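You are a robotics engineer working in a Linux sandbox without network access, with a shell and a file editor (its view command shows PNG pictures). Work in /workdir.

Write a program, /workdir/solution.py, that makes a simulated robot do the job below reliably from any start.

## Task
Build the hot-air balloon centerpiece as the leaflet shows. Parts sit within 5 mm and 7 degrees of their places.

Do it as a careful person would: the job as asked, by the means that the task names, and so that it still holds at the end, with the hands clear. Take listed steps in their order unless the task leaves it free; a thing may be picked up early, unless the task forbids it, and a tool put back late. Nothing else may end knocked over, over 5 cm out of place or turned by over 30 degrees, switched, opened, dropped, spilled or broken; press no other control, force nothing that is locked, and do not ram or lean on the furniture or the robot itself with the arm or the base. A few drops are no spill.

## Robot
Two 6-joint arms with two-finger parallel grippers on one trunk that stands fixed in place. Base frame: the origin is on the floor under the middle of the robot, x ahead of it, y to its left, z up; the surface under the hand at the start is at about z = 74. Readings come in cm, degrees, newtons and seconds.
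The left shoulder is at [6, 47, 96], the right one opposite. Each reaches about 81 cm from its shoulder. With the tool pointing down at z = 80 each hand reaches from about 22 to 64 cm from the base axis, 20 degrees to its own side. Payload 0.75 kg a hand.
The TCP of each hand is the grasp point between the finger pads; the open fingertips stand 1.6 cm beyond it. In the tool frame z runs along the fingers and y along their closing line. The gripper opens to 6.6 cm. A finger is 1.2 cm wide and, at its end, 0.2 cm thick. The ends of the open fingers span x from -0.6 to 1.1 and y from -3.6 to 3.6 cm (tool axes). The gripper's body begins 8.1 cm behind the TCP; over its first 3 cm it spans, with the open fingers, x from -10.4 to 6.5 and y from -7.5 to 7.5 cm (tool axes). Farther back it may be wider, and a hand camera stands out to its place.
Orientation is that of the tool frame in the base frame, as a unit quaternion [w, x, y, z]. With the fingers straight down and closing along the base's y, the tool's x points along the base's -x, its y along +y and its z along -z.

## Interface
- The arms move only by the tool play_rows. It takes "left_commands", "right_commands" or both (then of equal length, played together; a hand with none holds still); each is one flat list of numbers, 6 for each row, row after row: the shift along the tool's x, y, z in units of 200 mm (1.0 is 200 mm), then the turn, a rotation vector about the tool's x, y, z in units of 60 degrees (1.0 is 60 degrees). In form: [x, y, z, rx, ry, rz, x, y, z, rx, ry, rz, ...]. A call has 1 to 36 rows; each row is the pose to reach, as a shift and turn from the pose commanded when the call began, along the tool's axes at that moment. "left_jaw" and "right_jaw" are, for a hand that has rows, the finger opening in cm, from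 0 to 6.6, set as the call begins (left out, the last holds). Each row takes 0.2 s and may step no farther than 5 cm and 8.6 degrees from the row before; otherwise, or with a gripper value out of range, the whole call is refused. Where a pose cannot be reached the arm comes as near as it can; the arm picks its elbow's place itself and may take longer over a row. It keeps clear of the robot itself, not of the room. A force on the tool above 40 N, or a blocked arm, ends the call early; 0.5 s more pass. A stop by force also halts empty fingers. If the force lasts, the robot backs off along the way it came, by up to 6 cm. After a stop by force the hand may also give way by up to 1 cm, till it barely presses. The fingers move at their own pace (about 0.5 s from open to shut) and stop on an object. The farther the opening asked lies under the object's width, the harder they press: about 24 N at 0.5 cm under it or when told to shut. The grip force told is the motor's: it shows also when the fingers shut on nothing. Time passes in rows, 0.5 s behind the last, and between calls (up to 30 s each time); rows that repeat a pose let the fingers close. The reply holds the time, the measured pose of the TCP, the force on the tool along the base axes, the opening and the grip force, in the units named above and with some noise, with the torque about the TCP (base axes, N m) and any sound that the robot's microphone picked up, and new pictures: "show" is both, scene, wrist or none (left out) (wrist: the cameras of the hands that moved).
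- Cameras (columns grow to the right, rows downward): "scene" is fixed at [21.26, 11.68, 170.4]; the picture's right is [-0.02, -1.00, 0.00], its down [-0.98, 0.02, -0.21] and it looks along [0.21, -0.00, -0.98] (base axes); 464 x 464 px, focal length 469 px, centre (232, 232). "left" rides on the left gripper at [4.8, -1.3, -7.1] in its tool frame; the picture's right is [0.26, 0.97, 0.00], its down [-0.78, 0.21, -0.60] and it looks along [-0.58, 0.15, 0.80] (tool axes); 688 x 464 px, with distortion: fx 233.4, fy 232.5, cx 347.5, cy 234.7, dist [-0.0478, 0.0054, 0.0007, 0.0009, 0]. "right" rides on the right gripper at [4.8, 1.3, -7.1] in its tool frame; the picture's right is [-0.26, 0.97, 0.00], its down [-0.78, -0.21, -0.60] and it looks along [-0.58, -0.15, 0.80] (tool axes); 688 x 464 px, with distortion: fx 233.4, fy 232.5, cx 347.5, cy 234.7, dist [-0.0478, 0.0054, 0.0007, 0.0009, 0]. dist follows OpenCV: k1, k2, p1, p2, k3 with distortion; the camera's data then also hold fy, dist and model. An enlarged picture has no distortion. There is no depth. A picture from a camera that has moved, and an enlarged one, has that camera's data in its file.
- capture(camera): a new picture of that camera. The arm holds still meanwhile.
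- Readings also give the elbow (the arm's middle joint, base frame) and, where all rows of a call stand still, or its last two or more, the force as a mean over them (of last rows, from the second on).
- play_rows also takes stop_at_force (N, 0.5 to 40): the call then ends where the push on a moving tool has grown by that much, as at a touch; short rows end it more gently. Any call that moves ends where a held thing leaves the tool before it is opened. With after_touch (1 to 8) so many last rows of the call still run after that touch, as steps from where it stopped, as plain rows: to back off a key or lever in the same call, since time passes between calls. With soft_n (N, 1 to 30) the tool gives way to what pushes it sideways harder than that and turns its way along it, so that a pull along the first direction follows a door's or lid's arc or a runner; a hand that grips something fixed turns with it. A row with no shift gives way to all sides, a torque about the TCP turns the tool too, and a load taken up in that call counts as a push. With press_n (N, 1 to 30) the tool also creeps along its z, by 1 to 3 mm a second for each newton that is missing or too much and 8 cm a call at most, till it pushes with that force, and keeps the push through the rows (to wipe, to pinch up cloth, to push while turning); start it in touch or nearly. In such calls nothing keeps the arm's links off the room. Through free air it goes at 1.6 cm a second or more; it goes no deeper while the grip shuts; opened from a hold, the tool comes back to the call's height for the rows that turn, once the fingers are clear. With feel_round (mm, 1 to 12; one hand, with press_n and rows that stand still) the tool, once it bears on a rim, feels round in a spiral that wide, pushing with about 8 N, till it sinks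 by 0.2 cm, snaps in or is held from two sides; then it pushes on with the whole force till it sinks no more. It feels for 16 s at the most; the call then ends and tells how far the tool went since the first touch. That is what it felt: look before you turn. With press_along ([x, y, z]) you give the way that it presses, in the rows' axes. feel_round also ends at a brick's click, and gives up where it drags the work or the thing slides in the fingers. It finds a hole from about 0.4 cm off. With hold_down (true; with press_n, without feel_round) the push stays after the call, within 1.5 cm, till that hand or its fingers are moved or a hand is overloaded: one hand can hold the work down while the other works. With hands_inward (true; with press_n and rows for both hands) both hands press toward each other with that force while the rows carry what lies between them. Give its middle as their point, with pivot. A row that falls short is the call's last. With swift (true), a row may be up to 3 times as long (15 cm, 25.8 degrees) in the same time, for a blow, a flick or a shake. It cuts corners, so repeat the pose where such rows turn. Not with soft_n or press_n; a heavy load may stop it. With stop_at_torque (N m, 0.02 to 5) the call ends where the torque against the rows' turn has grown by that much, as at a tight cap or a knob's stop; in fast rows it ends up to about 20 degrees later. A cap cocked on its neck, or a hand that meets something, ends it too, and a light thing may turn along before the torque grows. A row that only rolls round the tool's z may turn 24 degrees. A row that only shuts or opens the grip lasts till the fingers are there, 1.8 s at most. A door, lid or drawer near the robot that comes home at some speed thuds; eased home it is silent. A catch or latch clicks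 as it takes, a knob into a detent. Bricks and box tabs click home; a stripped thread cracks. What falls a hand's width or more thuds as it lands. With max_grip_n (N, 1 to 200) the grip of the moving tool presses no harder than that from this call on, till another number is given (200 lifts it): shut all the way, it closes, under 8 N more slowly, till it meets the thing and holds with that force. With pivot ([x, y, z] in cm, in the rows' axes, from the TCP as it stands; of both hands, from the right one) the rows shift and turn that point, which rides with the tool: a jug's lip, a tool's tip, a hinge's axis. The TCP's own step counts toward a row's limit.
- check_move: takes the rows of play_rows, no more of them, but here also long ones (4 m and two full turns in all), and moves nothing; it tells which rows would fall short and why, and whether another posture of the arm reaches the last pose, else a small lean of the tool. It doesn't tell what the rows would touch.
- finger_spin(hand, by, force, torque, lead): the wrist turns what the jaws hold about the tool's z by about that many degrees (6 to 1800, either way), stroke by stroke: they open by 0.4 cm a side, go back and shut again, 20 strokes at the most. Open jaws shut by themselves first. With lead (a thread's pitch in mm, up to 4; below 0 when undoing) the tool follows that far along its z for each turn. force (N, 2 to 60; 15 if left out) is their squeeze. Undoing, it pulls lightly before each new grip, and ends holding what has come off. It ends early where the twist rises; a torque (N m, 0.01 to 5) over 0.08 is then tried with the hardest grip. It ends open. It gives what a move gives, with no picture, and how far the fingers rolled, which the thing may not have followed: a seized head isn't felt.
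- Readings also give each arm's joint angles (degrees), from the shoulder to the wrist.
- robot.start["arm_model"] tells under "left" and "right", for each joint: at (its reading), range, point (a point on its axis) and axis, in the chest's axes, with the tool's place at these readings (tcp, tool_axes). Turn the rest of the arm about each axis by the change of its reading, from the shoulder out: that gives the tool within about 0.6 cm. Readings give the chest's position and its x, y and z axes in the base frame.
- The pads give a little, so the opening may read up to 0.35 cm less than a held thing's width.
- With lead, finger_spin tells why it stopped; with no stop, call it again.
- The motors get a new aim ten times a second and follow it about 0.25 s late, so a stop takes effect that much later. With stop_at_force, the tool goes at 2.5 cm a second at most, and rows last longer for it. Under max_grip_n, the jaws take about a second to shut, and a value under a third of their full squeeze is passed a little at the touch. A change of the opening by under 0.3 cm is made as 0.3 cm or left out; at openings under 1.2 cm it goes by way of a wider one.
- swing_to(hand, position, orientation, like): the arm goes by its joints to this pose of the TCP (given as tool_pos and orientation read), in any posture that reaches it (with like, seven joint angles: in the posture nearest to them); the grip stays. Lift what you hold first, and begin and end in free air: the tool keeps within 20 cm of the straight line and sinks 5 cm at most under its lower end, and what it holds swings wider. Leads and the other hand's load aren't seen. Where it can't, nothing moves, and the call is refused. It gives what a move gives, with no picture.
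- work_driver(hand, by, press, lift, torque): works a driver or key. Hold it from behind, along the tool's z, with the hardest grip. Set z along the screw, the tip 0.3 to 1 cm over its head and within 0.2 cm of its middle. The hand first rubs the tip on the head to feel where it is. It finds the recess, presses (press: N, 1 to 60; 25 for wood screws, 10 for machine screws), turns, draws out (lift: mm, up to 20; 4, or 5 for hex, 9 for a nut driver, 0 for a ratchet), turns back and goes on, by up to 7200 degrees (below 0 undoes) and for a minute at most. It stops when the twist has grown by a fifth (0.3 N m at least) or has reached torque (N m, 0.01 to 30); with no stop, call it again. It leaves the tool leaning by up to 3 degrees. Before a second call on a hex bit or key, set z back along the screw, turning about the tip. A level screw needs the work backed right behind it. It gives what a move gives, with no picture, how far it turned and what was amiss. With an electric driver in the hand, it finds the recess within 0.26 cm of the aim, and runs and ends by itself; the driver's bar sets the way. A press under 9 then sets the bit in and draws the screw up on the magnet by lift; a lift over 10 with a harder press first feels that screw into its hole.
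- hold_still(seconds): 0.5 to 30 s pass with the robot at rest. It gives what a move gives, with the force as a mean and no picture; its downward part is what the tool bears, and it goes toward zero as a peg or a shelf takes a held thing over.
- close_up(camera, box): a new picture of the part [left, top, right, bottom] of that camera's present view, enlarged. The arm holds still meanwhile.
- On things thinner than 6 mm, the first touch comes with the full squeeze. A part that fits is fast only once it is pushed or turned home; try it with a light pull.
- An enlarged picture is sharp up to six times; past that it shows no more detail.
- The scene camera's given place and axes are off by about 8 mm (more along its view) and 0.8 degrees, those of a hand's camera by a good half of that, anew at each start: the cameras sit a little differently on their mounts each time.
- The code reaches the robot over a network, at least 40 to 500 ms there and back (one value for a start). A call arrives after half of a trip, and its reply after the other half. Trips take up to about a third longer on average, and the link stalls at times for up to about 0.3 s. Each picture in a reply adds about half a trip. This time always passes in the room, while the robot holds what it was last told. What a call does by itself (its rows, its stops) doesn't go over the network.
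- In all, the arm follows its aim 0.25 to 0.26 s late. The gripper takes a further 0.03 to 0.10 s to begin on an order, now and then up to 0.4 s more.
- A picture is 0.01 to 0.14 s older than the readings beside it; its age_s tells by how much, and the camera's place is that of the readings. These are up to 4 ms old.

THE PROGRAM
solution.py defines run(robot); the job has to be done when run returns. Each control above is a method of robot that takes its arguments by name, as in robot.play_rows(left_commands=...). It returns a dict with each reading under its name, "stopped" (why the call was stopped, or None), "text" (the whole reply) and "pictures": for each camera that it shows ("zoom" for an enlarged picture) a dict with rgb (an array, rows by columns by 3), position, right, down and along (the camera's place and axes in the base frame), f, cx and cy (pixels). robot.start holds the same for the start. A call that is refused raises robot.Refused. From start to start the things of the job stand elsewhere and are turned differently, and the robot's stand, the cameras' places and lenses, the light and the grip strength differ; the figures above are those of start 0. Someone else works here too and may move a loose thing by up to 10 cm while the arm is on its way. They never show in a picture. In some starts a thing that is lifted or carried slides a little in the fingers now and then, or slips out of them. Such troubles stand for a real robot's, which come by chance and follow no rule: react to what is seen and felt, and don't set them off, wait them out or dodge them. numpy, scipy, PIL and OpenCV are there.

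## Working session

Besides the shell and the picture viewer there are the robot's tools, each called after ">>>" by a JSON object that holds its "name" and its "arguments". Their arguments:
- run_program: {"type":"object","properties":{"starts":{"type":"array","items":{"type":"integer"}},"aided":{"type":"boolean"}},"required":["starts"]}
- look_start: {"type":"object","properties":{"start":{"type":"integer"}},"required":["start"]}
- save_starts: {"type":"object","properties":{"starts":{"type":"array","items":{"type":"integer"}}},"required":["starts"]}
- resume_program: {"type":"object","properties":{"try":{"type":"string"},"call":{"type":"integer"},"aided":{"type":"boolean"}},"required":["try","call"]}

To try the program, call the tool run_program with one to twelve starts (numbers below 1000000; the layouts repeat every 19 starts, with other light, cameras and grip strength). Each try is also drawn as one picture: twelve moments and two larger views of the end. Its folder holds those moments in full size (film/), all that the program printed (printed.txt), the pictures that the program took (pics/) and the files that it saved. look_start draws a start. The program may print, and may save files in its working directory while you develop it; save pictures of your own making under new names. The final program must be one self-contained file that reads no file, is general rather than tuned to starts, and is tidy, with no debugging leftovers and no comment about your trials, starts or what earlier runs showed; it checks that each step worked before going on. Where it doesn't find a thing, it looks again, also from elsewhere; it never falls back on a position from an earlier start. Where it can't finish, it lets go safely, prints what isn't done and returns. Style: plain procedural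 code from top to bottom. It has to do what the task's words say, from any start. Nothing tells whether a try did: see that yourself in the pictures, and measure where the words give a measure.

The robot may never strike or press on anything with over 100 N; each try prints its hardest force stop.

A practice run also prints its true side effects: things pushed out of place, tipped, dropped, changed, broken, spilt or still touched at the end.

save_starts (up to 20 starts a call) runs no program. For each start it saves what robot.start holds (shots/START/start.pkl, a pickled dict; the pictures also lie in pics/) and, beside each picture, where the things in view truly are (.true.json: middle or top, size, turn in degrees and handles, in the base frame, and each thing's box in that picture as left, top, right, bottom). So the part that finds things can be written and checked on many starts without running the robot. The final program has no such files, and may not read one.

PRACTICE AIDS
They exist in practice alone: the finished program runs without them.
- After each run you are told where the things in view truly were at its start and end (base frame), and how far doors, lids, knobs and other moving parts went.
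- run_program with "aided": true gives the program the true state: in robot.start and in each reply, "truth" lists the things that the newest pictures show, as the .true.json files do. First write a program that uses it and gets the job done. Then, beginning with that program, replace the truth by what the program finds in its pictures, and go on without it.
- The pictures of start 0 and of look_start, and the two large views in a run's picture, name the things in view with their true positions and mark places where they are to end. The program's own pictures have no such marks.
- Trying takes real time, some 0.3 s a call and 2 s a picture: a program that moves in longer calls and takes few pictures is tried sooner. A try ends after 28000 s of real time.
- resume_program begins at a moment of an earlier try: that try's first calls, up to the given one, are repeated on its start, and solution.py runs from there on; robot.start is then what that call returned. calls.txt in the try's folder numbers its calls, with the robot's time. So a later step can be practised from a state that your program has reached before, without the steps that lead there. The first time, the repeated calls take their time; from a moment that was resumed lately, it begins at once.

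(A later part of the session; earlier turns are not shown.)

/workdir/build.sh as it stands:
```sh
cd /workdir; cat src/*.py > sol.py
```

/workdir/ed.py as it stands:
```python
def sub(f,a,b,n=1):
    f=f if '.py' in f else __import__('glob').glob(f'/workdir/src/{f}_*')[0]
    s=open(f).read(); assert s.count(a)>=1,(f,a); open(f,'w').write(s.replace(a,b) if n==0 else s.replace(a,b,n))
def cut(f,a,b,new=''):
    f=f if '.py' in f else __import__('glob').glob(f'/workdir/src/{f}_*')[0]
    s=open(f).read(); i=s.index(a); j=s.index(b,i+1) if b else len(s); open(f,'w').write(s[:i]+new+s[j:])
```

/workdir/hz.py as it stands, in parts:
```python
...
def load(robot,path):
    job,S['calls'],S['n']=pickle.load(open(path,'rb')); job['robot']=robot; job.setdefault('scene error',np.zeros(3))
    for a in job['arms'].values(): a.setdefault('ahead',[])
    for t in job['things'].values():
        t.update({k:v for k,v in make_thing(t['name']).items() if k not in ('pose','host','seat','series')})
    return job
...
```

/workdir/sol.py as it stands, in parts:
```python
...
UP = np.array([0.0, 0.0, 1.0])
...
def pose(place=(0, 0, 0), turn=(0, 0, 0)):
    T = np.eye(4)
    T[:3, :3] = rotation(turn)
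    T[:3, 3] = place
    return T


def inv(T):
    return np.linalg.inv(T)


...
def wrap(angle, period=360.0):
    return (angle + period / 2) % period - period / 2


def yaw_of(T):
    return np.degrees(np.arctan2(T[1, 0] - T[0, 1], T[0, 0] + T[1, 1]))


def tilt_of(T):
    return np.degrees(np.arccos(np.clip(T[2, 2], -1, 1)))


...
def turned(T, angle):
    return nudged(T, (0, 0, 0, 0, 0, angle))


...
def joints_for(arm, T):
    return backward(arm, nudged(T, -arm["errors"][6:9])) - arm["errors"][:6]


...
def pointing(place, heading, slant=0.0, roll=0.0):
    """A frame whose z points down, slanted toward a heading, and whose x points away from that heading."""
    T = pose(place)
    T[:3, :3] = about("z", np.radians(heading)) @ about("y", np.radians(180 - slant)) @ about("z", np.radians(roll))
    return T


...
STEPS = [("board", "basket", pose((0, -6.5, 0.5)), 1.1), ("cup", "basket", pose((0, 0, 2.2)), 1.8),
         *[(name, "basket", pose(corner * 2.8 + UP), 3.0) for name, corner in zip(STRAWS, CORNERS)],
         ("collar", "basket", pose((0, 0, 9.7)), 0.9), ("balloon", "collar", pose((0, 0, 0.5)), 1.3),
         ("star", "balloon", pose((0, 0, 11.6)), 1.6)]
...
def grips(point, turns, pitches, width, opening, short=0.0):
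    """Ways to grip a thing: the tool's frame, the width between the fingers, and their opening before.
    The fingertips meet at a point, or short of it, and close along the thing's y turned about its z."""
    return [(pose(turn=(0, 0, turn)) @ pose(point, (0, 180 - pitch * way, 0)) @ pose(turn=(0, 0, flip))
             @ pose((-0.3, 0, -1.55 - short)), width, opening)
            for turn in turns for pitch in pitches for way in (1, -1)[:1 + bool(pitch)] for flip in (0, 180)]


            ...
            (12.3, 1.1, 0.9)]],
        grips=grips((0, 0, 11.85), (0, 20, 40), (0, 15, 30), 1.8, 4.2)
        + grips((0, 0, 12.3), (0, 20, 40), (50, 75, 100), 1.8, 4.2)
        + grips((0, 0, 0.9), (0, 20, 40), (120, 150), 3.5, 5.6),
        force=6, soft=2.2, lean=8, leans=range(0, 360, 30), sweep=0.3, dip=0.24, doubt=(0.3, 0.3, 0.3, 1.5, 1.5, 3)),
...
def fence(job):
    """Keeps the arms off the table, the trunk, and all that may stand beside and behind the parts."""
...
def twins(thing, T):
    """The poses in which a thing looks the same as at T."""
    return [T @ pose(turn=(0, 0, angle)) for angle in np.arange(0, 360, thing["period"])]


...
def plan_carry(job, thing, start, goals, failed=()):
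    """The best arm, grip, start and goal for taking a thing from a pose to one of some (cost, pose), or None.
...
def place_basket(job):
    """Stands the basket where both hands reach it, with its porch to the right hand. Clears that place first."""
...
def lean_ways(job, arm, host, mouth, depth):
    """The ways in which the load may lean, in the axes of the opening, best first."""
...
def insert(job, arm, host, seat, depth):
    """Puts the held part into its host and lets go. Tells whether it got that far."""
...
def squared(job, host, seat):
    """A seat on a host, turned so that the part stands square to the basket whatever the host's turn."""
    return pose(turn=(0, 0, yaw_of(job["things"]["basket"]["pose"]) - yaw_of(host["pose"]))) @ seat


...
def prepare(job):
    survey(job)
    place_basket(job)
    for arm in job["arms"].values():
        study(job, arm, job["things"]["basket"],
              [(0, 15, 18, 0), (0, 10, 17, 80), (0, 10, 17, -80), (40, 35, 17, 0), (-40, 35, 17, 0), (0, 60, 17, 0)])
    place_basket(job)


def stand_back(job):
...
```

```bash
cd /workdir; grep -n "period\|twins(" sol.py | cut -c1-170; ls pics tmp | head -150 | tr '\n' ' '; ls shots | tr '\n' ' '; python3 -c "
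import json,glob
f=sorted(glob.glob('shots/*/pics/*scene.true.json'))[0]; d=json.load(open(f)); print(f); print(json.dumps(d)[:1500])"
```

```text
64:def wrap(angle, period=360.0):
65:    return (angle + period / 2) % period - period / 2
914:#   period, flip        the turn about its z, and any other move, after which it looks the same
928:        model=basket_model, blocks=[(0, 0, 2, 4.1, 4.1, 2, 0.4), (0, -5.95, 0.8, 3, 1.85, 0.8, 0.1)], period=360,
932:        model=board_model, blocks=[(0, 0, 3.7, 2.6, 0.2, 2.7, 0), (0, 0, 0.5, 1.1, 0.2, 0.5, 0)], period=360,
941:        period=20, tint=(0.03, -0.07), shade=1, spot=(1.0, 3.0, 3.2), force=10, watched=False,
945:        model=straw_model, blocks=[(0, 0, 4.8, 0.5, 0.5, 4.8, 0.5)], period=20, flip=pose((0, 0, 9.6), (0, 180, 0)),
951:        model=collar_model, blocks=[(0, 0, 1.35, 4, 4, 0.45, 0.9)], period=90, tint=(0.03, -0.07), shade=1,
955:        model=balloon_model, slack=0.05, period=60, tint=(1.15, -0.13), spot=(3.0, 7.0, 10), span=2.8, perch=0.7,
964:        model=star_model, blocks=[(0, 0, 3.9, 1.8, 0.35, 1.7, 0), (0, 0, 1.1, 0.3, 0.3, 1.1, 0.3)], period=180,
971:        blocks=[(0, 0, 1.35, 4.5, 4.5, 1.35, 0.3)], period=90, tint=(0.22, -0.28), spot=(3.4, 7.0, 2.7), span=2.5),
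974:        blocks=[(0, 0, 0.85, 6.5, 2.0, 0.85, 0.3)], period=360, tint=(0.22, -0.28), spot=(1.3, 7.0, 1.7), span=4.5),
1093:    turns = np.arange(0, thing["period"], 6.0) if thing["period"] > 20 else (0,)
1101:        for turn in (0, 90, 180, 270) if thing["period"] == 360 else (0,):
1172:            turns = np.arange(-2, 3) * 2.0 * min(reach, 2) if thing["period"] > 20 else (0,)
1289:    period = thing["period"]
1291:        spins = max(1, int(period * np.sin(np.radians(tilt)) / 15))
1292:        for spin in np.arange(spins) * period / spins:
1293:            for yaw in range(0, 360 if tilt else period, 10):
1334:    for tilts in ((0, 90), range(10, 160, 10) if thing["period"] <= 20 else range(15, 160, 15)):
1410:def twins(thing, T):
1412:    return [T @ pose(turn=(0, 0, angle)) for angle in np.arange(0, 360, thing["period"])]
1444:    starts = [(0, T) for each in ([start] if thing["host"] else either_way(thing, start)) for T in twins(thing, each)]
1445:    goals = [(cost, T) for cost, goal in goals for T in twins(thing, goal)]
1851:            offs = [step_to(T, part["found"]) for T in twins(thing, base["found"] @ seat)]
1853:            square = thing["period"] <= 20 or abs(off[5]) < 5
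pics:  tmp: a.png b.png c.png cal1.pkl drops.py drops2.py drops3.py e1.py e2.py f1.py f2.py full.py k1.py m.jpg m.png m0.png m1.png m2.png o0.txt p.png p1.png p1.py p2.png p2.py p3.py p4.py p5.py q1.py q2.py sol_old.py sol_v2.py src_bak_1215 src_bak_1500 src_bak_1800 src_bak_2100 t1.py t2.py t3.py t4.py t5.py t6.py t7.py t8.py t9.py v1.py v2.py v3.py v4.py v5.py 0 1 10 11 12 13 14 15 16 17 18 2 3 4 5 6 7 8 9 shots/0/pics/000_scene.true.json
{"time_s": 0.0, "things": [{"name": "wooden balloon basket", "centre": [34.8, 10.7, 76.0], "size": [8.2, 11.9, 4.0], "yaw": 6.0, "tilt": 0, "foot_top_z": [74.0, 78.0], "box": [194, 242, 258, 290]}, {"name": "yellow mint cup", "centre": [33.8, 30.9, 75.7], "size": [4.4, 4.4, 3.4], "yaw": 61.0, "tilt": 0, "foot_top_z": [74.0, 77.4], "box": [113, 261, 136, 283]}, {"name": "wide blue straw", "centre": [43.9, 31.6, 79.4], "size": [1.0, 1.0, 9.6], "yaw": -90.0, "tilt": 0, "foot_top_z": [74.6, 84.2], "box": [111, 212, 125, 226]}, {"name": "wide blue straw", "centre": [49.1, 31.6, 79.4], "size": [1.0, 1.0, 9.6], "yaw": -90.0, "tilt": 0, "foot_top_z": [74.6, 84.2], "box": [112, 185, 126, 201]}, {"name": "wide blue straw", "centre": [43.9, 26.4, 79.4], "size": [1.0, 1.0, 9.6], "yaw": -90.0, "tilt": 0, "foot_top_z": [74.6, 84.2], "box": [139, 211, 151, 225]}, {"name": "wide blue straw", "centre": [49.1, 26.4, 79.4], "size": [1.0, 1.0, 9.6], "yaw": -90.0, "tilt": 0, "foot_top_z": [74.6, 84.2], "box": [139, 184, 151, 201]}, {"name": "white balloon collar", "centre": [48.8, 0.2, 74.9], "size": [8.0, 8.0, 1.8], "yaw": 168.0, "tilt": 0, "foot_top_z": [74.0, 75.8], "box": [254, 176, 297, 219]}, {"name": "striped paper balloon", "centre": [53.0, -12.5, 81.3], "size": [10.0, 10.0, 13.2], "yaw": -90.0, "tilt": 0, "foot_top_z": [74.7, 87.9], "box": [317,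 140, 368, 191]}, {"name": "gold star topper", "centre": [57.5, 24.8, 77.4], "size": [3.6, 0.7, 5.6], "yaw": -90.0, "tilt": 0, "foot_top_z": [74.
```

```bash
cd /workdir; cat src/70_find.py src/75_hunt.py
```

```text
# ---------------------------------------------------------------- finding things

STANDING = (0.5, 0.5, 0.12, 0.4, 0.4, 3)
LEANING = (0.3, 0.3, 0.12, 4, 4, 3)


class Stuck(Exception):
    """The job cannot go on."""


def set_pose(job, thing, T):
    """Notes where a thing is, and with it the parts that sit on it."""
    thing["pose"] = T
    for other in job["things"].values():
        if other["host"] == thing["name"]:
            set_pose(job, other, None if T is None else T @ other["seat"])


def table_map(view, height):
    """Points at some height all over the table, and the logarithms of their colours in a picture."""
    xs, ys = np.meshgrid(np.arange(22, 68, 0.25), np.arange(-40, 46, 0.25))
    grid = np.dstack([xs, ys, TABLE + height + 0 * xs])
    return grid, np.log(sample(blurred(view, 0.7), project(view, grid)))


def peaks(grid, values, least):
    """The places on the table where a map has its peaks, highest first."""
    tops = (values == cv2.dilate(values, np.ones((17, 17)))) & (values > least)
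    return np.c_[grid[tops][np.argsort(-values[tops]), :2], np.full(tops.sum(), TABLE)]


def tinted_places(job, view, thing):
    """The free places on the table round which a picture has a thing's tint, and has it no farther out."""
    inner, outer, height = thing["spot"]
    grid, colour = table_map(view, thing["perch"] + height)
    off = norm(tint_of(colour) - thing["tint"]) / (0.15 + 0.3 * norm(thing["tint"]))
    like = np.exp(-off ** 2) * in_picture(view, project(view, grid))
    if thing["shade"]:
        like *= np.clip(2 * (colour[..., 1] - np.median(colour[..., 1])), 0, 1)
    apart = np.hypot(*np.meshgrid(np.arange(-32, 33), np.arange(-32, 33))) * 0.25
    inside, outside = (np.exp(-((apart - radius) / 0.5) ** 2) for radius in (inner, outer))
    places = peaks(grid, cv2.filter2D(like, -1, inside / inside.sum() - outside / outside.sum()), 0.05)
    return places[distances(standing(job), places + UP) > 0][:7]


def recognise(job, arm, view, thing):
    """Seeks a thing that stands anywhere in a picture, and takes a closer look at what is like it."""
    askew = 3.0 if arm else 0.5
    spread, drift = (0.5, 0.5, 0.05, askew, askew, 4), np.abs(np.r_[2.5 * view["pose"][:3, 2], 0.5, 0.5, 0.5])
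    turns = np.arange(0, thing["period"], 6.0) if thing["period"] > 20 else (0,)
    for place in tinted_places(job, view, thing):
        guess = dict(thing, pose=search(view, thing, pose(place + thing["perch"] * UP), thing["span"], turns, 15))
        wide = dict(view, drift=drift)
        sighting = fit(job, [wide], [body(guess, spread)], capture=0.6)
        if sighting["share"] < 0.36 or sighting["in view"] < 0.3:
            continue
        closer, best = zoom(job, arm, outline(thing, sighting["found"]), 4), 0.0
        for turn in (0, 90, 180, 270) if thing["period"] == 360 else (0,):
            narrow = dict(closer, pose=wide["found"] @ inv(view["pose"]) @ closer["pose"], drift=drift)
            close = fit(job, [narrow], [body(dict(thing, pose=turned(sighting["found"], turn)), spread)], 4)
            if close["share"] > 0.66 and close["in view"] > 0.6 and close["share"] * close["in view"] > best:
                best = close["share"] * close["in view"]
                set_pose(job, thing, levelled(close["found"]))
                if not arm:
                    thing["from above"] = (closer["pose"] @ inv(narrow["found"]) @ close["found"])[:3, 3]
        if best:
            return


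def park(job, arm):
    outward = np.sign(arm["shoulder"][1])
    q = joints_for(arm, pointing(arm["shoulder"] + (29, 6 * outward, 12), 12 * outward))
    return np.abs(q - arm["q"]).max() < 5 or travel(job, arm, q)


def park_both(job):
    for arm in [arm for arm in job["arms"].values() if not park(job, arm)]:
        park(job, arm)


def patch(x, y, size):
    return np.array([(x, y, TABLE + 2)]) + CORNERS * size


def whole_table(job):
    park_both(job)
    return zoom(job, None, patch(45, 3, 36), 0)


def overviews(job):
    """Pictures of the whole table, one after the other: from the scene's camera, then from the hands'."""
    park_both(job)
    for y in (5, -18, 28):
        yield None, zoom(job, None, patch(44, y, 21), 0)
    for heading, slant in ((40, 25), (75, 35), (10, 10)):
        for arm in job["arms"].values():
            outward = np.sign(arm["shoulder"][1])
            for y in (-18, 0) if outward < 0 else (26, 8):
                if aim_camera(job, arm, patch(45, y, 15), -outward * heading, slant, 38):
                    yield arm, zoom(job, arm, patch(45, y, 18), 0)
            park(job, arm)


def find(job, things):
    """Seeks things all over the table."""
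    for thing in things:
        thing["series"] = thing["host"] = None
        set_pose(job, thing, None)
    for arm, view in overviews(job):
        for thing in things:
            if thing["pose"] is None:
                recognise(job, arm, view, thing)
        if all(thing["pose"] is not None for thing in things):
            return
    raise Stuck("I cannot find the " + " and the ".join(thing["kind"] for thing in things if thing["pose"] is None))


def taken(job, thing, T):
    """Whether another thing of its kind is known to be where a thing would be at T."""
    alike = [other for other in standing(job, thing) if other["kind"] == thing["kind"]]
    return distances(alike, outline(thing, T).mean(0)) <= 0


def refine(job, view, thing, span, spread):
    """The sighting of a thing within span of where it is thought to be, or None."""
    sighting = fit(job, [view], [body(thing, spread)])
    for reach, tries in ((span, 1), (min(span, 1.0), 4), (span, 20)):
        if sighting["share"] < 0.78:
            turns = np.arange(-2, 3) * 2.0 * min(reach, 2) if thing["period"] > 20 else (0,)
            guess = dict(thing, pose=search(view, thing, thing["pose"], reach, turns))
            other = fit(job, [view], [body(guess, spread)], tries, 0.5)
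            sighting = max(sighting, other, key=lambda each: each["share"])
    unmoved = norm(step_to(thing["pose"], sighting["found"])[:3]) < 0.35
    clear = sighting["share"] > (0.52 if unmoved else 0.62) and sighting["in view"] > 0.2
    return sighting if clear and not taken(job, thing, sighting["found"]) else None


def look(job, arm, thing, span=1.0):
    """Looks at a thing from where the hand is, and notes its pose. Tells whether it was seen."""
    view = zoom(job, arm, outline(thing), span)
    sighting = refine(job, view, thing, span, STANDING) or refine(job, view, thing, 0.5, LEANING)
    if sighting:
        set_pose(job, thing, sighting["found"])
    return bool(sighting)


def nearest_arm(job, place):
    """The free arm that is nearest to a place. The other one makes way."""
    arm = min(job["arms"].values(), key=lambda arm: norm(arm["shoulder"] - place) + 999 * bool(arm["load"]))
    park(job, other_arm(job, arm))
    return arm


def look_around(job, thing):
    """Looks for a thing where it is thought to be, from one side and then another. Tells whether it was seen."""
    points = outline(thing)
    arm, distance = nearest_arm(job, points[0]), 17 + np.ptp(points[:, 2]) / 2
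    return any(aim_camera(job, arm, points, bearing(arm, points[0]) + turn, slant, distance, 0, [thing])
               and look(job, arm, thing, 3.5) for turn, slant in ((0, 20), (45, 35)))


# ---------------------------------------------------------------- the survey

def take_fix(job, arm, thing):
    """Looks at a thing that stands level and learns the arm's errors from it. Tells whether it was seen."""
    own = [fix for fix in job["fixes"] if fix["arm"] is arm]
    seen_before = len(own) > 2 and any(fix["series"] is thing["series"] for fix in own)
    span = 1.5 if seen_before else 3.5 if len(own) > 2 else 6.0
    points = np.vstack([outline(thing), apply(thing["pose"], thing["model"](50 * UP)[:, :3])])
    view = zoom(job, arm, points, min(span, 4))
    sighting = refine(job, view, thing, span, (1, 1, 1, 4, 4, 5))
    if not sighting:
        return False
    level = levelled(sighting["found"])
    level[2, 3] = TABLE + thing["perch"]
    moved = thing["series"] and norm(level[:3, 3] - thing["series"]["pose"][:3, 3]) > 0.7 * span
    if not thing["series"] or moved and thing["kind"] in LOOSE:
        thing["series"] = {"pose": level}
    add_fix(job, arm, view, sighting, thing["series"])
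    calibrate(job)
    for each in known(job):
        if each["series"]:
            set_pose(job, each, each["series"]["pose"])
    return True


def study(job, arm, thing, viewpoints):
    """Takes fixes on a thing from viewpoints: (heading against the arm's own, slant, distance, roll)."""
    park(job, other_arm(job, arm))
    misses, seen = 0, 0
    for turn, slant, distance, roll in list(viewpoints) + [(30, 15, 24, 0), (-30, 30, 24, 0), (0, 5, 28, 0)]:
        if seen == len(viewpoints):
            break
        heading = bearing(arm, thing["pose"][:3, 3]) + turn
        if aim_camera(job, arm, outline(thing), heading, slant, distance, roll, [thing]) and take_fix(job, arm, thing):
            seen, misses = seen + 1, 0
        else:
            misses += 1
            if misses == (1 if thing["kind"] in LOOSE else 2):
                find(job, [thing])
    if not seen:
        raise Stuck("I cannot see the " + thing["kind"] + " well")


def fence(job):
    """Keeps the arms off the table, the trunk, and all that may stand beside and behind the parts."""
    points = np.vstack([outline(thing) for thing in known(job)])
    low, high = points.min(0), points.max(0)
    right, left = min(low[1] - 2.5, -33), max(high[1] + 2.5, 42)
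    job["room"] = [{"pose": np.eye(4), "blocks": np.array([
        (50, 0, TABLE - 10, 60, 120, 10, 0), (0, 0, 60, 18, 70, 24, 0),
        (60, right - 30, 80, 38, 30, 11, 0), (60, left + 30, 80, 38, 30, 11, 0)])},
        {"pose": pose((high[0] + 0.5, 0, TABLE), (0, 28, 0)), "blocks": np.array([(10, 0, 15, 10, 60, 15, 0)])}]


def survey(job):
    """Finds all things, and with them how far the arms' readings and the scene's camera are off."""
    things = [job["things"][name] for name in ("basket", "collar", "straw stand", "balloon", "sign stand", "cup")]
    find(job, things)
    for arm in job["arms"].values():
        anchor = min(things[2:5], key=lambda thing: norm(arm["shoulder"] - thing["pose"][:3, 3]))
        study(job, arm, anchor, [(0, 15, 26, 0), (0, 15, 24, 80), (0, 15, 24, -80), (30, 40, 26, 0)])
        study(job, arm, things[0], [(0, 25, 24, 0)])
    for thing in sorted(things, key=lambda thing: thing["pose"][1, 3]):
        if not thing["series"]:
            study(job, nearest_arm(job, thing["pose"][:3, 3]), thing, [(0, 20, 24, 0)])
    errors = [thing["pose"][:3, 3] - thing["from above"] for thing in things if thing["from above"] is not None]
    job["scene error"] = np.median(errors or np.zeros((1, 3)), 0)
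    job["things"]["balloon stand"]["pose"] = levelled(job["things"]["balloon"]["pose"])
    job["before"] = whole_table(job)
    fence(job)


# ---------------------------------------------------------------- finding what was moved or has fallen

def changed_places(job):
    """The places where the scene's camera sees something new since it last saw all things in their places."""
    old, (grid, new) = table_map(job["before"], 1.5)[1], table_map(whole_table(job), 1.5)
    tints = tint_of(new)
    news = (norm(new - old) > 0.3) & (norm(tints - np.median(tints, (0, 1))) > 0.13)
    return list(peaks(grid, cv2.GaussianBlur(news.astype(np.float32), (0, 0), 9), 0.025)[:3])


def attitudes(thing, tilts):
    """Ways in which a thing can be turned, about ten degrees apart, at these tilts."""
    period = thing["period"]
    for tilt in tilts:
        spins = max(1, int(period * np.sin(np.radians(tilt)) / 15))
        for spin in np.arange(spins) * period / spins:
            for yaw in range(0, 360 if tilt else period, 10):
                yield pose(turn=(0, 0, yaw)) @ pose(turn=(0, tilt, 0)) @ pose(turn=(0, 0, spin))


def ground(job, thing, place):
    """The heights on which a thing would come to lie, in steps of 0.25 cm round a place."""
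    columns = (place + square_grid(12, 97))[:, None] + np.arange(0.12, 7, 0.25)[:, None] * UP
    return TABLE + 0.25 * np.cumprod(distances(standing(job, thing), columns) < 0, 1).sum(1).reshape(97, 97)


def fallen_poses(job, views, thing, place, tilts):
    """The poses near a place, on the table or on other things, that lay a thing's edges best on the views."""
    heights, shifts, points, rated = ground(job, thing, place), square_grid(3.2, 17), outline(thing, np.eye(4)), []
    middle = (points.min(0) + points.max(0)) / 2
    for attitude in attitudes(thing, tilts):
        T = nudged(attitude @ pose(-middle), place)
        moved = apply(T, points[::1 + len(points) // 90]) + shifts[:, None] * (1, 1, 0)
        cells = np.clip(np.rint((moved[..., :2] - place[:2]) * 4 + 48), 0, 96).astype(int)
        shifts[:, 2] = (heights[cells[..., 0], cells[..., 1]] - moved[..., 2]).max(1)
        merits = sum(edge_merits(view, thing, T, shifts, 0.22, 50) for view in views)
        rated.append((merits.max(), nudged(T, shifts[merits.argmax()])))
    return [T for _, T in sorted(rated, key=lambda each: -each[0])[:12]]


def seats_near(job, thing, place):
    """The openings near a place into which a thing may have dropped, as its poses there."""
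    seats = [step[:3] for step in STEPS] + [(name, *STOCK[name]) for name in STOCK]
    poses = [job["things"][host]["pose"] @ seat for name, host, seat in seats
             if job["things"][name]["kind"] == thing["kind"] and job["things"][host]["pose"] is not None]
    return [T for T in poses if norm(T[:2, 3] - place[:2]) < 6]


def hunt(job, thing, place):
    """Looks from three sides for a thing that may lie in any way near a place. Tells whether it is there."""
    set_pose(job, thing, pose(place))
    arm, views, points = nearest_arm(job, place), [], np.vstack([patch(*place[:2], 4) + z * UP for z in (-1.5, 3)])
    size = np.ptp(outline(thing), axis=0).max()
    for turn, slant in ((0, 10), (50, 35), (-50, 35)):
        if aim_camera(job, arm, points, bearing(arm, place) + turn, slant, 18 + size / 2, 0, [thing]):
            views.append(dict(zoom(job, arm, points, size / 3), drift=np.array([0.1, 0.1, 0.1, 0.2, 0.2, 0.2])))
    best = {"share": 0.0}
    for tilts in ((0, 90), range(10, 160, 10) if thing["period"] <= 20 else range(15, 160, 15)):
        if len(views) > 1 and best["share"] < 0.8:
            for T in seats_near(job, thing, place) + fallen_poses(job, views, thing, place, tilts):
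                guess = body(dict(thing, pose=T), (0.5, 0.5, 0.5, 8, 8, 8), pose(outline(thing, T).mean(0)))
                fit(job, views, [guess], 4, 0.5)
                if guess["in view"] > 0.4 and guess["share"] > best["share"] and not taken(job, thing, guess["found"]):
                    best = guess
    set_pose(job, thing, best["found"] if best["share"] > 0.6 else None)
    return thing["pose"] is not None


def recover(job, thing):
    """Seeks a thing where the table has changed, then where it was last, then all over the table."""
    last_place = np.r_[thing["pose"][:2, 3], TABLE]
    thing.update(series=None, host=None, dropped=False)
    set_pose(job, thing, None)
    if not any(hunt(job, thing, place) for place in changed_places(job) + [last_place]):
        find(job, [thing])
        if not look_around(job, thing):
            raise Stuck("I cannot see the " + thing["kind"] + " well")


def locate(job, thing):
    """Makes sure where a thing is."""
    if thing["dropped"]:
        recover(job, thing)
    elif not look_around(job, thing):
        if thing["host"]:
            locate(job, job["things"][thing["host"]])
        if not (thing["host"] and look_around(job, thing)):
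            recover(job, thing)


def review(job):
    """Checks from above that the things that stand loose on the table have stayed in their places."""
    park_both(job)
    for thing in [job["things"][name] for name in LOOSE]:
        if not any(other["host"] == thing["name"] for other in known(job)) and not thing["host"]:
            view = dict(zoom(job, None, outline(thing), 2), drift=np.array([0, 0, 0.7, 0, 0, 0]))
            if not refine(job, view, thing, 1.0, STANDING):
                locate(job, thing)
```

```bash
cd /workdir; ls runs | head -8; ls runs/001*/pics runs/002*/pics 2>/dev/null | head -60
```

```text
001_start0
003_start0
004_start0
004_start3
005_start0
005_start13
005_start5
006_start5
runs/001_start0/pics:
000_left.json
000_left.png
000_right.json
000_right.png
000_scene.json
000_scene.png
001_zoom.json
001_zoom.png
002_zoom.json
002_zoom.png
003_zoom.json
003_zoom.png
004_zoom.json
004_zoom.png
005_zoom.json
005_zoom.png
006_zoom.json
006_zoom.png
007_zoom.json
007_zoom.png
008_zoom.json
008_zoom.png
009_zoom.json
009_zoom.png
010_zoom.json
010_zoom.png
011_zoom.json
011_zoom.png
012_zoom.json
012_zoom.png
013_zoom.json
013_zoom.png
014_zoom.json
014_zoom.png
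015_zoom.json
015_zoom.png
```

```bash
cd /workdir; python3 mont.py tmp/m.png 5 0.5 runs/001_start0/pics/0*_zoom.png; cat mont.py | head -20
```

```text
import sys
from PIL import Image
def mont(files, out, cols, scale=1.0):
    ims=[Image.open(f).convert('RGB') for f in files]
    w=max(i.width for i in ims); h=max(i.height for i in ims)
    rows=(len(ims)+cols-1)//cols
    M=Image.new('RGB',(w*cols,h*rows))
    for k,i in enumerate(ims): M.paste(i,((k%cols)*w,(k//cols)*h))
    if scale!=1: M=M.resize((int(M.width*scale),int(M.height*scale)),Image.LANCZOS)
    M.save(out)
if __name__=='__main__':
    mont(sys.argv[4:], sys.argv[1], int(sys.argv[2]), float(sys.argv[3]))
```

View /workdir/tmp/m.png

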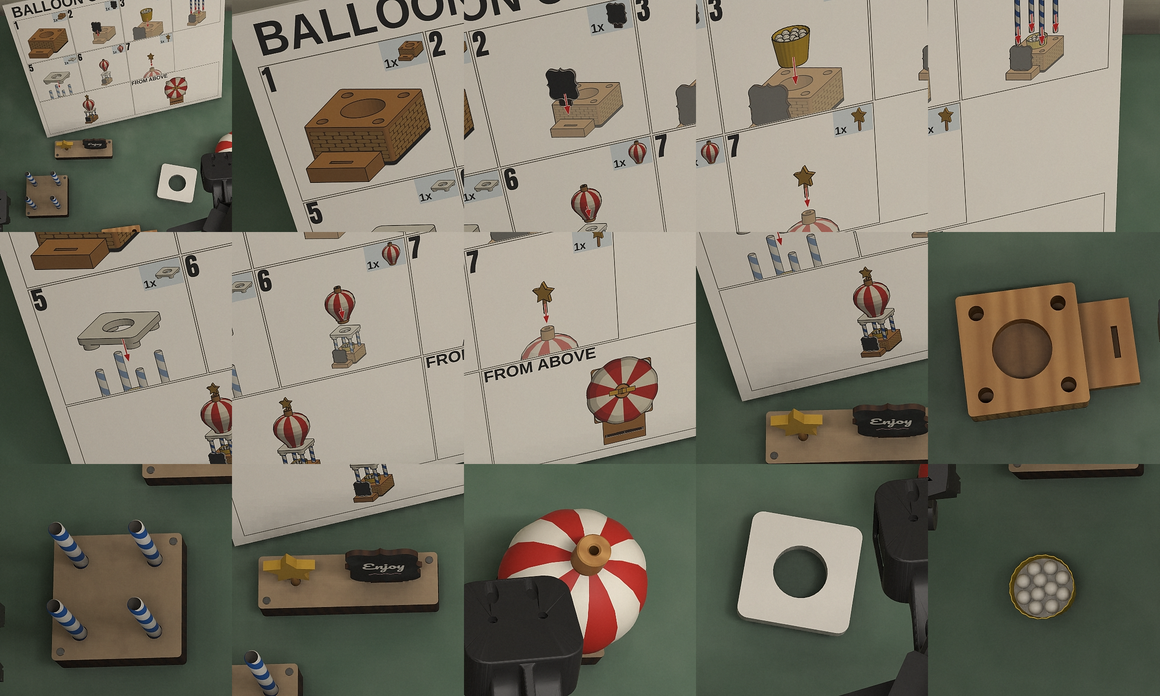

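```bash
cd /workdir; cat hz.py | cut -c1-220; cat tmp/full.py; cat tmp/t3.py | head -40; ls runs/033_start76 runs/029_start*/ | head -30
```

```text
"""dev harness: traces sol's functions, saves overlays and checkpoints"""
import pickle,time,sys,os,traceback
import sol
from sol import *
from dv import true_poses,draw,bgr,grid
np.set_printoptions(precision=2,suppress=True,linewidth=220)
S=dict(calls=0,t=0,truth={},depth=0,n=0,raw=None,keep=True)
def log(*a):
    with open('log.txt','a') as f: f.write(f"{S['calls']:4d} {S['t']:6.1f} "+'  '*S['depth']+' '.join(str(x) for x in a)+'\n')
class W:
    def __init__(s,robot): s.r=robot; s.start=robot.start; s.Refused=robot.Refused; s.note(robot.start)
    def note(s,r):
        S['t']=r.get('t',S['t'])
        if r.get('truth'): S['raw']=r['truth']
        if r.get('stopped'): log('!! STOPPED',r['stopped'])
        tx=r.get('text','')
        for l in tx.split('\n'):
            if 'out of reach' in l: log('!! SHORT',l[:200])
            if 'sound' in l.lower() or 'heard' in l.lower(): log('!! SOUND',l[:200])
        return r
    def __getattr__(s,k):
        def f(**kw):
            S['calls']+=1
            try: return s.note(getattr(s.r,k)(**kw))
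            except s.Refused as e: log('!! REFUSED',k,e); raise
        return f
KEY=dict(basket='balloon basket',cup='mint cup',collar='balloon collar',straw='blue straw',board='small chalk',star='gold star t',balloon='paper bal')
def vs_truth(thing,T):
    raw=S['raw']; k=thing.get('kind')
    if not raw or k not in KEY or T is None: return ''
    c=[t for t in raw if KEY[k] in t['name']]
    if not c: return '(no truth)'
    mid=dict(basket=(0,-1.85,2),cup=(0,0,1.7),collar=(0,0,.9),straw=(0,0,4.8),board=(0,0,3.2),star=(0,0,2.8),balloon=(0,0,6.6))[k]
    p=apply(T,mid); t=min(c,key=lambda t:norm(np.array(t['centre'])-p))
    return f"err {p-t['centre']} yaw {wrap(yaw_of(T)-t['yaw'],thing['period']) if thing['period']>20 else 0:.1f} tilt {tilt_of(T):.1f}/{t.get('tilt')}"
def short(x):
    if isinstance(x,dict): return x.get('name') or x.get('side') or (x['thing']['name'] if 'thing' in x else '{}')
    if isinstance(x,np.ndarray):
        if x.shape==(4,4): return f"<{x[:3,3]} y{yaw_of(x):.0f} t{tilt_of(x):.0f}>"
        return str(x) if x.size<8 else f'arr{x.shape}'
    if isinstance(x,(list,tuple)): return '['+' '.join(short(y) for y in x[:3])+(' ..' if len(x)>3 else '')+']'
    if isinstance(x,float): return f'{x:.2f}'
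    return str(x)
def trace(name,entry=True,extra=None):
    f=getattr(sol,name)
    def g(job,*a,**k):
        args=' '.join(short(x) for x in a)
        if entry: log('>',name,args); S['depth']+=1
        t0=time.process_time()
        try: r=f(job,*a,**k)
        finally:
            if entry: S['depth']-=1
        log('<' if entry else '=',name,'' if entry else args,'->',short(r),extra(job,a,r) if extra else '',f'[{time.process_time()-t0:.1f}s]' if time.process_time()-t0>3 else '')
        return r
    setattr(sol,name,g)
def armstate(job,a,r):
    arm=a[0]; rp=job['reply']; s=arm['side']
    return f"at {tool(arm)[:3,3]} F {rp[s+'_contact_force']} gap {arm['gap']}"
LAST={}
_adj=sol.adjust
def _adjust(views,bodies,*a):
    r=_adj(views,bodies,*a); LAST['x']=r[0]; return r
sol.adjust=_adjust
def overlay(views,bodies,i=0):
    V=views[i]; im=bgr(V); x=LAST.get('x',[])
    V2=dict(V,pose=nudged(V['pose'],x[7*len(bodies)+6*i:][:6])) if len(x)==7*len(bodies)+6*len(views) else V
    for b in bodies:
        E=placed(b['edges'][i],body_pose(b,b['x'],True))
        if len(E)<2: continue
        off,nm,cl=match_edges(V2,E,3); sl=max(1.3,b['thing']['slack']*pixels_per_cm(V2,E[:,:3].mean(0)))
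        im=draw(V2,E,(abs(off)<sl)&(cl>0.3),im=im)
    cv2.putText(im,f"{V.get('n')} {V.get('cam')} "+' '.join(f"{b['share']:.2f}" for b in bodies),(4,18),0,0.6,(0,255,255),2)
    return im
def stored(run,n):
    """a stored view, and a job whose things stand as they did then"""
    import glob
    d=[g for g in sorted(glob.glob(f'/workdir/runs/{run}*'))][0]
    V=pickle.load(open(f'{d}/w{n:03d}.pkl','rb')); V['rgb']=V['rgb'].astype(np.float32)+10; V['blurred']={}; S['raw']=V['truth']
    things={k:dict(make_thing(k),host=None,pose=T) for k,T in V['things'].items()}
    return V,dict(things=things,arms={})
def install(keep=True):
    z=sol.zoom
    def zoom_(job,arm,*a,**k):
        V=z(job,arm,*a,**k); S['n']+=1; V['n']=S['n']; V['cam']=arm['side'] if arm else 'scene'; V['truth']=S['raw']
        if keep: pickle.dump({k:(v if k!='rgb' else (v-10).astype(np.uint8)) for k,v in V.items() if k!='blurred'}|dict(things={n:t['pose'] for n,t in job['things'].items()},tools={s:tool(x) for s,x in job['arms'].items(
        return V
    sol.zoom=zoom_
    ft=sol.fit
    def fit_(job,views,bodies,*a,**k):
        r=ft(job,views,bodies,*a,**k)
        log('fit',[v.get('n') for v in views],' | '.join(f"{b['thing']['name']} sh {b['share']:.2f} vw {b['in view']:.2f} x {b['x'][:6]} {vs_truth(b['thing'],b['found'])}" for b in bodies))
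        for i,V in enumerate(views): cv2.imwrite(f"v{V.get('n',0):03d}.jpg",overlay(views,bodies,i))
        return r
    sol.fit=fit_
    for n in ('hunt','recover','set_down','find','study','take','pick','insert','join','shift','place_basket','survey','locate','enter'):
        if hasattr(sol,n): trace(n)
    for n in ('stand_back','approach','plan_detour','aim_camera','inspect','see_load','look','lower','changed_places'):
        if hasattr(sol,n): trace(n,False)
    pc=sol.plan_carry
    def pc_(job,thing,start,goals,*a):
        t0=time.process_time(); r=pc(job,thing,start,goals,*a)
        if start is thing['pose']: log('= plan_carry',thing['name'],r and (r[0]['side'],short(r[1][0]),r[1][1],short(r[2]),short(r[3])),f'[{time.process_time()-t0:.1f}s]')
        return r
    sol.plan_carry=pc_
    for n in ('travel','settle','set_jaw','let_go'): trace(n,False,armstate)
    pl=sol.play
    def play_(job,arm,aims,**k):
        r=pl(job,arm,aims,**k); rp=job['reply']; sd=arm['side']
        with open('plays.txt','a') as f: f.write(' '.join(map(str,[S['calls'],int(sd=='left'),*backward(arm,arm['command']),*arm['q'],*rp[sd+'_contact_force'],*rp[sd+'_moment'],*arm['sag'],*arm['band']]))+'\n')
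        return r
    sol.play=play_
    al=sol.along
    def along_(job,arm,poses,free=True,*a,**k):
        r=al(job,arm,poses,free,*a,**k)
        if not free: log('along',short(poses[-1]),'miss',step_to(poses[-1],tool(arm)),armstate(job,[arm],r),r or '')
        return r
    sol.along=along_
    trace('take_fix',False,lambda job,a,r: f"{vs_truth(a[1],a[1]['pose'])} trust {job['fixes'][-1]['trust'] if job['fixes'] else 0:.2f}")
def save(job,name):
    models={n:t.pop('model',None) for n,t in job['things'].items()}
    if 'before' in job: job['before']['blurred']={}
    pickle.dump(({k:v for k,v in job.items() if k not in ('robot',)},S['calls'],S['n']),open(name+'.job','wb'))
    for n,t in job['things'].items():
        if models[n]: t['model']=models[n]
    log('SAVED',name,'call',S['calls'])
def load(robot,path):
    job,S['calls'],S['n']=pickle.load(open(path,'rb')); job['robot']=robot; job.setdefault('scene error',np.zeros(3))
    for a in job['arms'].values(): a.setdefault('ahead',[])
    for t in job['things'].values():
        t.update({k:v for k,v in make_thing(t['name']).items() if k not in ('pose','host','seat','series')})
    return job
def view(run,n):
    import glob
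    V=pickle.load(open(sorted(glob.glob(f'/workdir/runs/{run}*/w{n:03d}.pkl'))[0],'rb')); V['rgb']=V['rgb'].astype(np.float32)+10; V['blurred']={}; return V
def guarded(f):
    try: f()
    except Exception: tb=traceback.format_exc().split('\n'); log('!! '+' / '.join(l.strip() for l in tb if 'sol.py' in l),tb[-2]); print(tb[-2])
import sys; sys.path.insert(0,'/workdir')
from hz import *
def run(robot):
    install(); robot=W(robot)
    j=sol.join; pr=sol.prepare; k=[0]
    def prepare(job): pr(job); save(job,'s0'); [log(a['errors']) for a in job['arms'].values()]
    def join(job,*a): j(job,*a); k[0]+=1; save(job,f's{k[0]}')
    sol.prepare=prepare; sol.join=join
    st=sol.Stuck.__init__
    def init(s,*a): log('!! STUCK',*a); st(s,*a)
    sol.Stuck.__init__=init
    guarded(lambda: sol.run(robot))
import sys,glob; sys.path.insert(0,'/workdir')
from hz import *
steps={s[0]:s for s in STEPS}
def parked(job):
    for a in job['arms'].values():
        o=np.sign(a['shoulder'][1]); a['q']=joints_for(a, pointing(a["shoulder"] + (29, 6 * o, 12), 12 * o)); a['load']=None
    fence(job)
def follow(job,arm,path,*a,**k): arm['q']=path[-1]; arm['gap']=k.get(arm['side']+'_jaw',arm['gap'])
sol.follow=follow; sol.set_jaw=lambda *a:None
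job=load(None,'runs/030_start44/s0.job'); parked(job); arm=job['arms']['left']
T=pose((44.89,16.11,80.22)); q=np.array([39.15,29.95,108.47,7.95,12.91,166.84]); T[:3,:3]=true_tool(arm,q)[:3,:3]; arm['q']=joints_for(arm,T); arm['gap']=6.6
job['things']['board']['pose']=None
print('44',arm['q'],ease(arm,arm['q']),park(job,arm))
for st,f,name in [(41,'s1','board'),(56,'s1','board'),(46,'stuck','star'),(45,'stuck','collar')]:
    job=load(None,f'runs/030_start{st}/{f}.job'); th=job['things']; s=th[name]
    _,h,seat,_=steps[name]; g=th[h]['pose']@seat; t0=time.time(); print(st,name,short(s['pose']),outline(s).mean(0),end=': ')
    for n in range(4):
        parked(job)
        d=plan_carry(job,s,s['pose'],[(0,g)]); p=d or plan_detour(job,s,[(0,g)],[])
        if not p:
            r=plan_drag(job,s); print('drag',r and (r[0]['side'],short(r[1][1]),short(r[1][2])),end=' | ')
            break
        print('direct' if d else 'detour',p[0]['side'],short(p[1][0]),p[1][1],'' if d else short(p[3]),end=' | ')
        if d: break
        s['pose']=p[3]
    print(f'{time.time()-t0:.0f}s')
runs/029_start29/:
calls.txt
film
film.png
log.txt
pics
plays.txt
printed.txt
s0.job
s1.job
s2.job
s3.job
s4.job
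s5.job
s6.job
s7.job
s8.job
s9.job
solution.py
v001.jpg
v002.jpg
v003.jpg
v004.jpg
v005.jpg
v006.jpg
v007.jpg
v008.jpg
v009.jpg
v010.jpg
v011.jpg
```

```bash
cd /workdir; cat > tmp/t10.py <<'EOF'
import sys,glob; sys.path.insert(0,'/workdir')
from hz import *
steps={s[0]:s for s in STEPS}
def parked(job):
    for a in job['arms'].values():
        o=np.sign(a['shoulder'][1]); a['q']=joints_for(a, pointing(a["shoulder"] + (29, 6 * o, 12), 12 * o)); a['load']=None
    fence(job)
for f in sorted(glob.glob('runs/029_*/s7.job'))+sorted(glob.glob('runs/033_*/s7.job')):
  for new in (0,1):
    job=load(None,f); parked(job); th=job['things']; s=th['balloon']
    if th['sign stand']['pose'] is None: continue
    if new:
        s['period']=360; R=range(0,180,20)
        s['grips']=grips((0, 0, 11.85), R, (0, 15, 30), 1.8, 4.2)+ grips((0, 0, 12.3), R, (50, 75, 100), 1.8, 4.2)+ grips((0, 0, 0.9), R, (120, 150), 3.5, 5.6)
        s['pose']=turned(s['pose'],60*round((yaw_of(th['sign stand']['pose'])-yaw_of(s['pose']))/60))
    _,h,seat,depth=steps['balloon']; g=th[h]['pose']@squared(job,th[h],seat); t0=time.time()
    arm,grip,a,b=plan_carry(job,s,s['pose'],[(0,g)])
    arm['load']=s; arm['grip']=inv(grip[0]); arm['gap']=1.8
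    ways=lean_ways(job,arm,th[h],b@pose(depth*UP),depth)
    print(f[5:16],new,arm['side'],'slant %.0f'%(180-tilt_of(grip[0])),'yaw %.0f->%.0f'%(yaw_of(a),yaw_of(b)),np.round(joints_for(arm,a@grip[0])[3:]),np.round(joints_for(arm,b@grip[0])[3:]),len(ways),'%.1fs'%(time.time()-t0))
EOF
python3 tmp/t10.py
```

```text
029_start29 0 right slant 15 yaw -149->-150 [  3.  50. -19.] [-5. 74. 12.] 3 0.6s
029_start29 1 right slant 15 yaw -89->-30 [-11.  52.  32.] [  0.  74. -11.] 3 0.7s
029_start30 0 right slant 15 yaw -149->-150 [  1.  49. -19.] [-8. 74. 13.] 3 0.5s
029_start30 1 right slant 15 yaw -89->-30 [-13.  51.  33.] [ -2.  73. -10.] 3 0.7s
029_start31 0 right slant 15 yaw -151->-151 [  6.  49. -21.] [-3. 72. 11.] 3 0.5s
029_start31 1 right slant 15 yaw -91->-31 [-8. 51. 31.] [  3.  72. -12.] 3 0.7s
029_start32 0 right slant 15 yaw -150->-150 [  9.  50. -18.] [ 0. 72. 13.] 3 0.7s
029_start32 1 right slant 15 yaw -90->-30 [ 1. 49.  8.] [ 12.  76. -32.] 3 0.7s
029_start33 0 right slant 15 yaw -150->-150 [  5.  49. -23.] [-3. 72.  9.] 3 0.6s
029_start33 1 right slant 15 yaw -90->-30 [-2. 49.  3.] [  8.  75. -37.] 3 0.8s
029_start34 0 right slant 15 yaw -150->-149 [  5.  53. -22.] [-4. 77.  8.] 3 0.6s
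029_start34 1 right slant 15 yaw -90->-29 [-10.  55.  29.] [  2.  77. -15.] 3 0.8s
029_start35 0 right slant 15 yaw -150->-150 [  6.  50. -21.] [-2. 72. 10.] 3 0.6s
029_start35 1 right slant 15 yaw -90->-30 [-1. 49.  5.] [  9.  75. -36.] 3 0.9s
029_start36 0 right slant 15 yaw 31->28 [  1.  62. -14.] [-8. 75. 17.] 3 0.5s
029_start36 1 right slant 15 yaw -89->-32 [-12.  64.  34.] [-2. 75. -6.] 3 0.6s
029_start37 0 right slant 15 yaw -150->-150 [  9.  61. -20.] [ 1. 75.  9.] 3 0.5s
029_start37 1 right slant 15 yaw -90->-30 [-4. 63. 29.] [  7.  76. -14.] 3 0.5s
029_start38 0 right slant 15 yaw -149->-150 [  4.  58. -15.] [-4. 69. 15.] 3 0.6s
029_start38 1 right slant 15 yaw -89->-30 [-2. 57. 10.] [  8.  72. -31.] 3 0.6s
029_start39 0 right slant 15 yaw -150->-151 [ 5. 50.  8.] [-2. 76. 37.] 3 0.6s
029_start39 1 right slant 15 yaw -90->-31 [-2. 53. 34.] [ 9. 72. -9.] 3 0.8s
029_start43 0 right slant 15 yaw -150->-150 [  8.  56. -20.] [-1. 76. 10.] 3 0.7s
029_start43 1 right slant 15 yaw -90->-30 [ 1. 55.  6.] [ 11.  80. -35.] 3 0.9s
033_start74 0 right slant 15 yaw 31->29 [  1.  61. -14.] [-8. 75. 17.] 3 0.7s
033_start74 1 right slant 15 yaw -89->-31 [-12.  64.  34.] [-2. 75. -6.] 3 0.7s
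033_start75 0 right slant 15 yaw -30->22 [-4. 63. 29.] [ 4. 78. -1.] 3 0.8s
033_start75 1 right slant 15 yaw -90->-38 [-4. 63. 29.] [ 4. 78. -1.] 3 0.7s
033_start76 0 right slant 15 yaw -149->-147 [  4.  58. -15.] [-3. 69. 10.] 3 0.5s
033_start76 1 right slant 15 yaw -89->-27 [-2. 57. 10.] [  8.  74. -35.] 3 0.7s
033_start78 0 right slant 15 yaw -150->-140 [-1. 50.  4.] [-5. 73. 18.] 3 0.5s
033_start78 1 right slant 15 yaw -90->-20 [-1. 50.  4.] [ 11.  79. -50.] 3 0.9s
033_start80 0 right slant 15 yaw -150->-150 [  9.  53. -26.] [ 0. 76.  4.] 3 0.7s
033_start80 1 right slant 15 yaw -90->-30 [-5. 54. 26.] [  6.  76. -18.] 3 0.8s
033_start81 0 right slant 15 yaw 30->29 [  7.  56. -20.] [-1. 78. 11.] 3 0.6s
033_start81 1 right slant 15 yaw -90->-31 [-6. 57. 32.] [  5.  78. -12.] 3 0.8s
033_start82 0 right slant 15 yaw 30->30 [ 4. 59. -4.] [-2. 74. 15.] 3 0.5s
033_start82 1 right slant 15 yaw -90->-30 [-9. 64. 44.] [ 4. 74. -8.] 3 0.6s
033_start83 0 right slant 30 yaw 30->33 [  8.  39. -19.] [-7. 52. 11.] 3 0.7s
033_start83 1 right slant 30 yaw -90->-27 [-11.  39.  17.] [ 20.  61. -46.] 3 0.6s
033_start84 0 right slant 15 yaw -150->-146 [  6.  61. -14.] [-1. 74. 10.] 3 0.5s
033_start84 1 right slant 15 yaw -90->-26 [-7. 63. 34.] [  5.  75. -12.] 3 0.6s
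033_start85 0 right slant 15 yaw -150->-150 [  3.  52. -13.] [-5. 74. 17.] 3 0.7s
033_start85 1 right slant 15 yaw -90->-30 [-4. 52. 13.] [  6.  78. -28.] 3 0.7s
```

```bash
cd /workdir; cat > /tmp/e2.py <<'EOF'
from ed import *
sub('50','''        grips=grips((0, 0, 11.85), (0, 20, 40), (0, 15, 30), 1.8, 4.2)
        + grips((0, 0, 12.3), (0, 20, 40), (50, 75, 100), 1.8, 4.2)
        + grips((0, 0, 0.9), (0, 20, 40), (120, 150), 3.5, 5.6),''','''        grips=grips((0, 0, 11.85), range(0, 180, 20), (0, 15, 30), 1.8, 4.2)
        + grips((0, 0, 12.3), range(0, 180, 20), (50, 75, 100), 1.8, 4.2)
        + grips((0, 0, 0.9), range(0, 180, 20), (120, 150), 3.5, 5.6),''')
sub('90','''def prepare(job):
''','''def choose_front(job):
    """Of the balloon's six like sides, takes for its front the one that faces the same way as the signs."""
    balloon, front = job["things"]["balloon"], yaw_of(job["things"]["sign stand"]["pose"])
    balloon["pose"] = min(twins(balloon, balloon["pose"]), key=lambda T: abs(wrap(yaw_of(T) - front)))
    balloon["period"] = 360


def prepare(job):
''')
sub('90','''(0, 60, 17, 0)])
    place_basket(job)
''','''(0, 60, 17, 0)])
    place_basket(job)
    choose_front(job)
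''')
EOF
python3 - < /tmp/e2.py; sh build.sh; python3 -c "import sol"; grep -n "def choose_front" -A20 sol.py; cp tmp/full.py solution.py; df -h /workdir | tail -1; du -sh runs
```

```text
1897:def choose_front(job):
1898-    """Of the balloon's six like sides, takes for its front the one that faces the same way as the signs."""
1899-    balloon, front = job["things"]["balloon"], yaw_of(job["things"]["sign stand"]["pose"])
1900-    balloon["pose"] = min(twins(balloon, balloon["pose"]), key=lambda T: abs(wrap(yaw_of(T) - front)))
1901-    balloon["period"] = 360
1902-
1903-
1904-def prepare(job):
1905-    survey(job)
1906-    place_basket(job)
1907-    for arm in job["arms"].values():
1908-        study(job, arm, job["things"]["basket"],
1909-              [(0, 15, 18, 0), (0, 10, 17, 80), (0, 10, 17, -80), (40, 35, 17, 0), (-40, 35, 17, 0), (0, 60, 17, 0)])
1910-    place_basket(job)
1911-    choose_front(job)
1912-
1913-
1914-def stand_back(job):
1915-    """Looks at the whole piece from both sides. Gives the names of the parts that seem to be out of place."""
1916-    things, views = [job["things"][name] for name in ["basket"] + [step[0] for step in STEPS]], []
1917-    points = np.vstack([outline(thing) for thing in things])[::8]
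/dev/vda        252G   20G   62G  25% /
19G	runs
```

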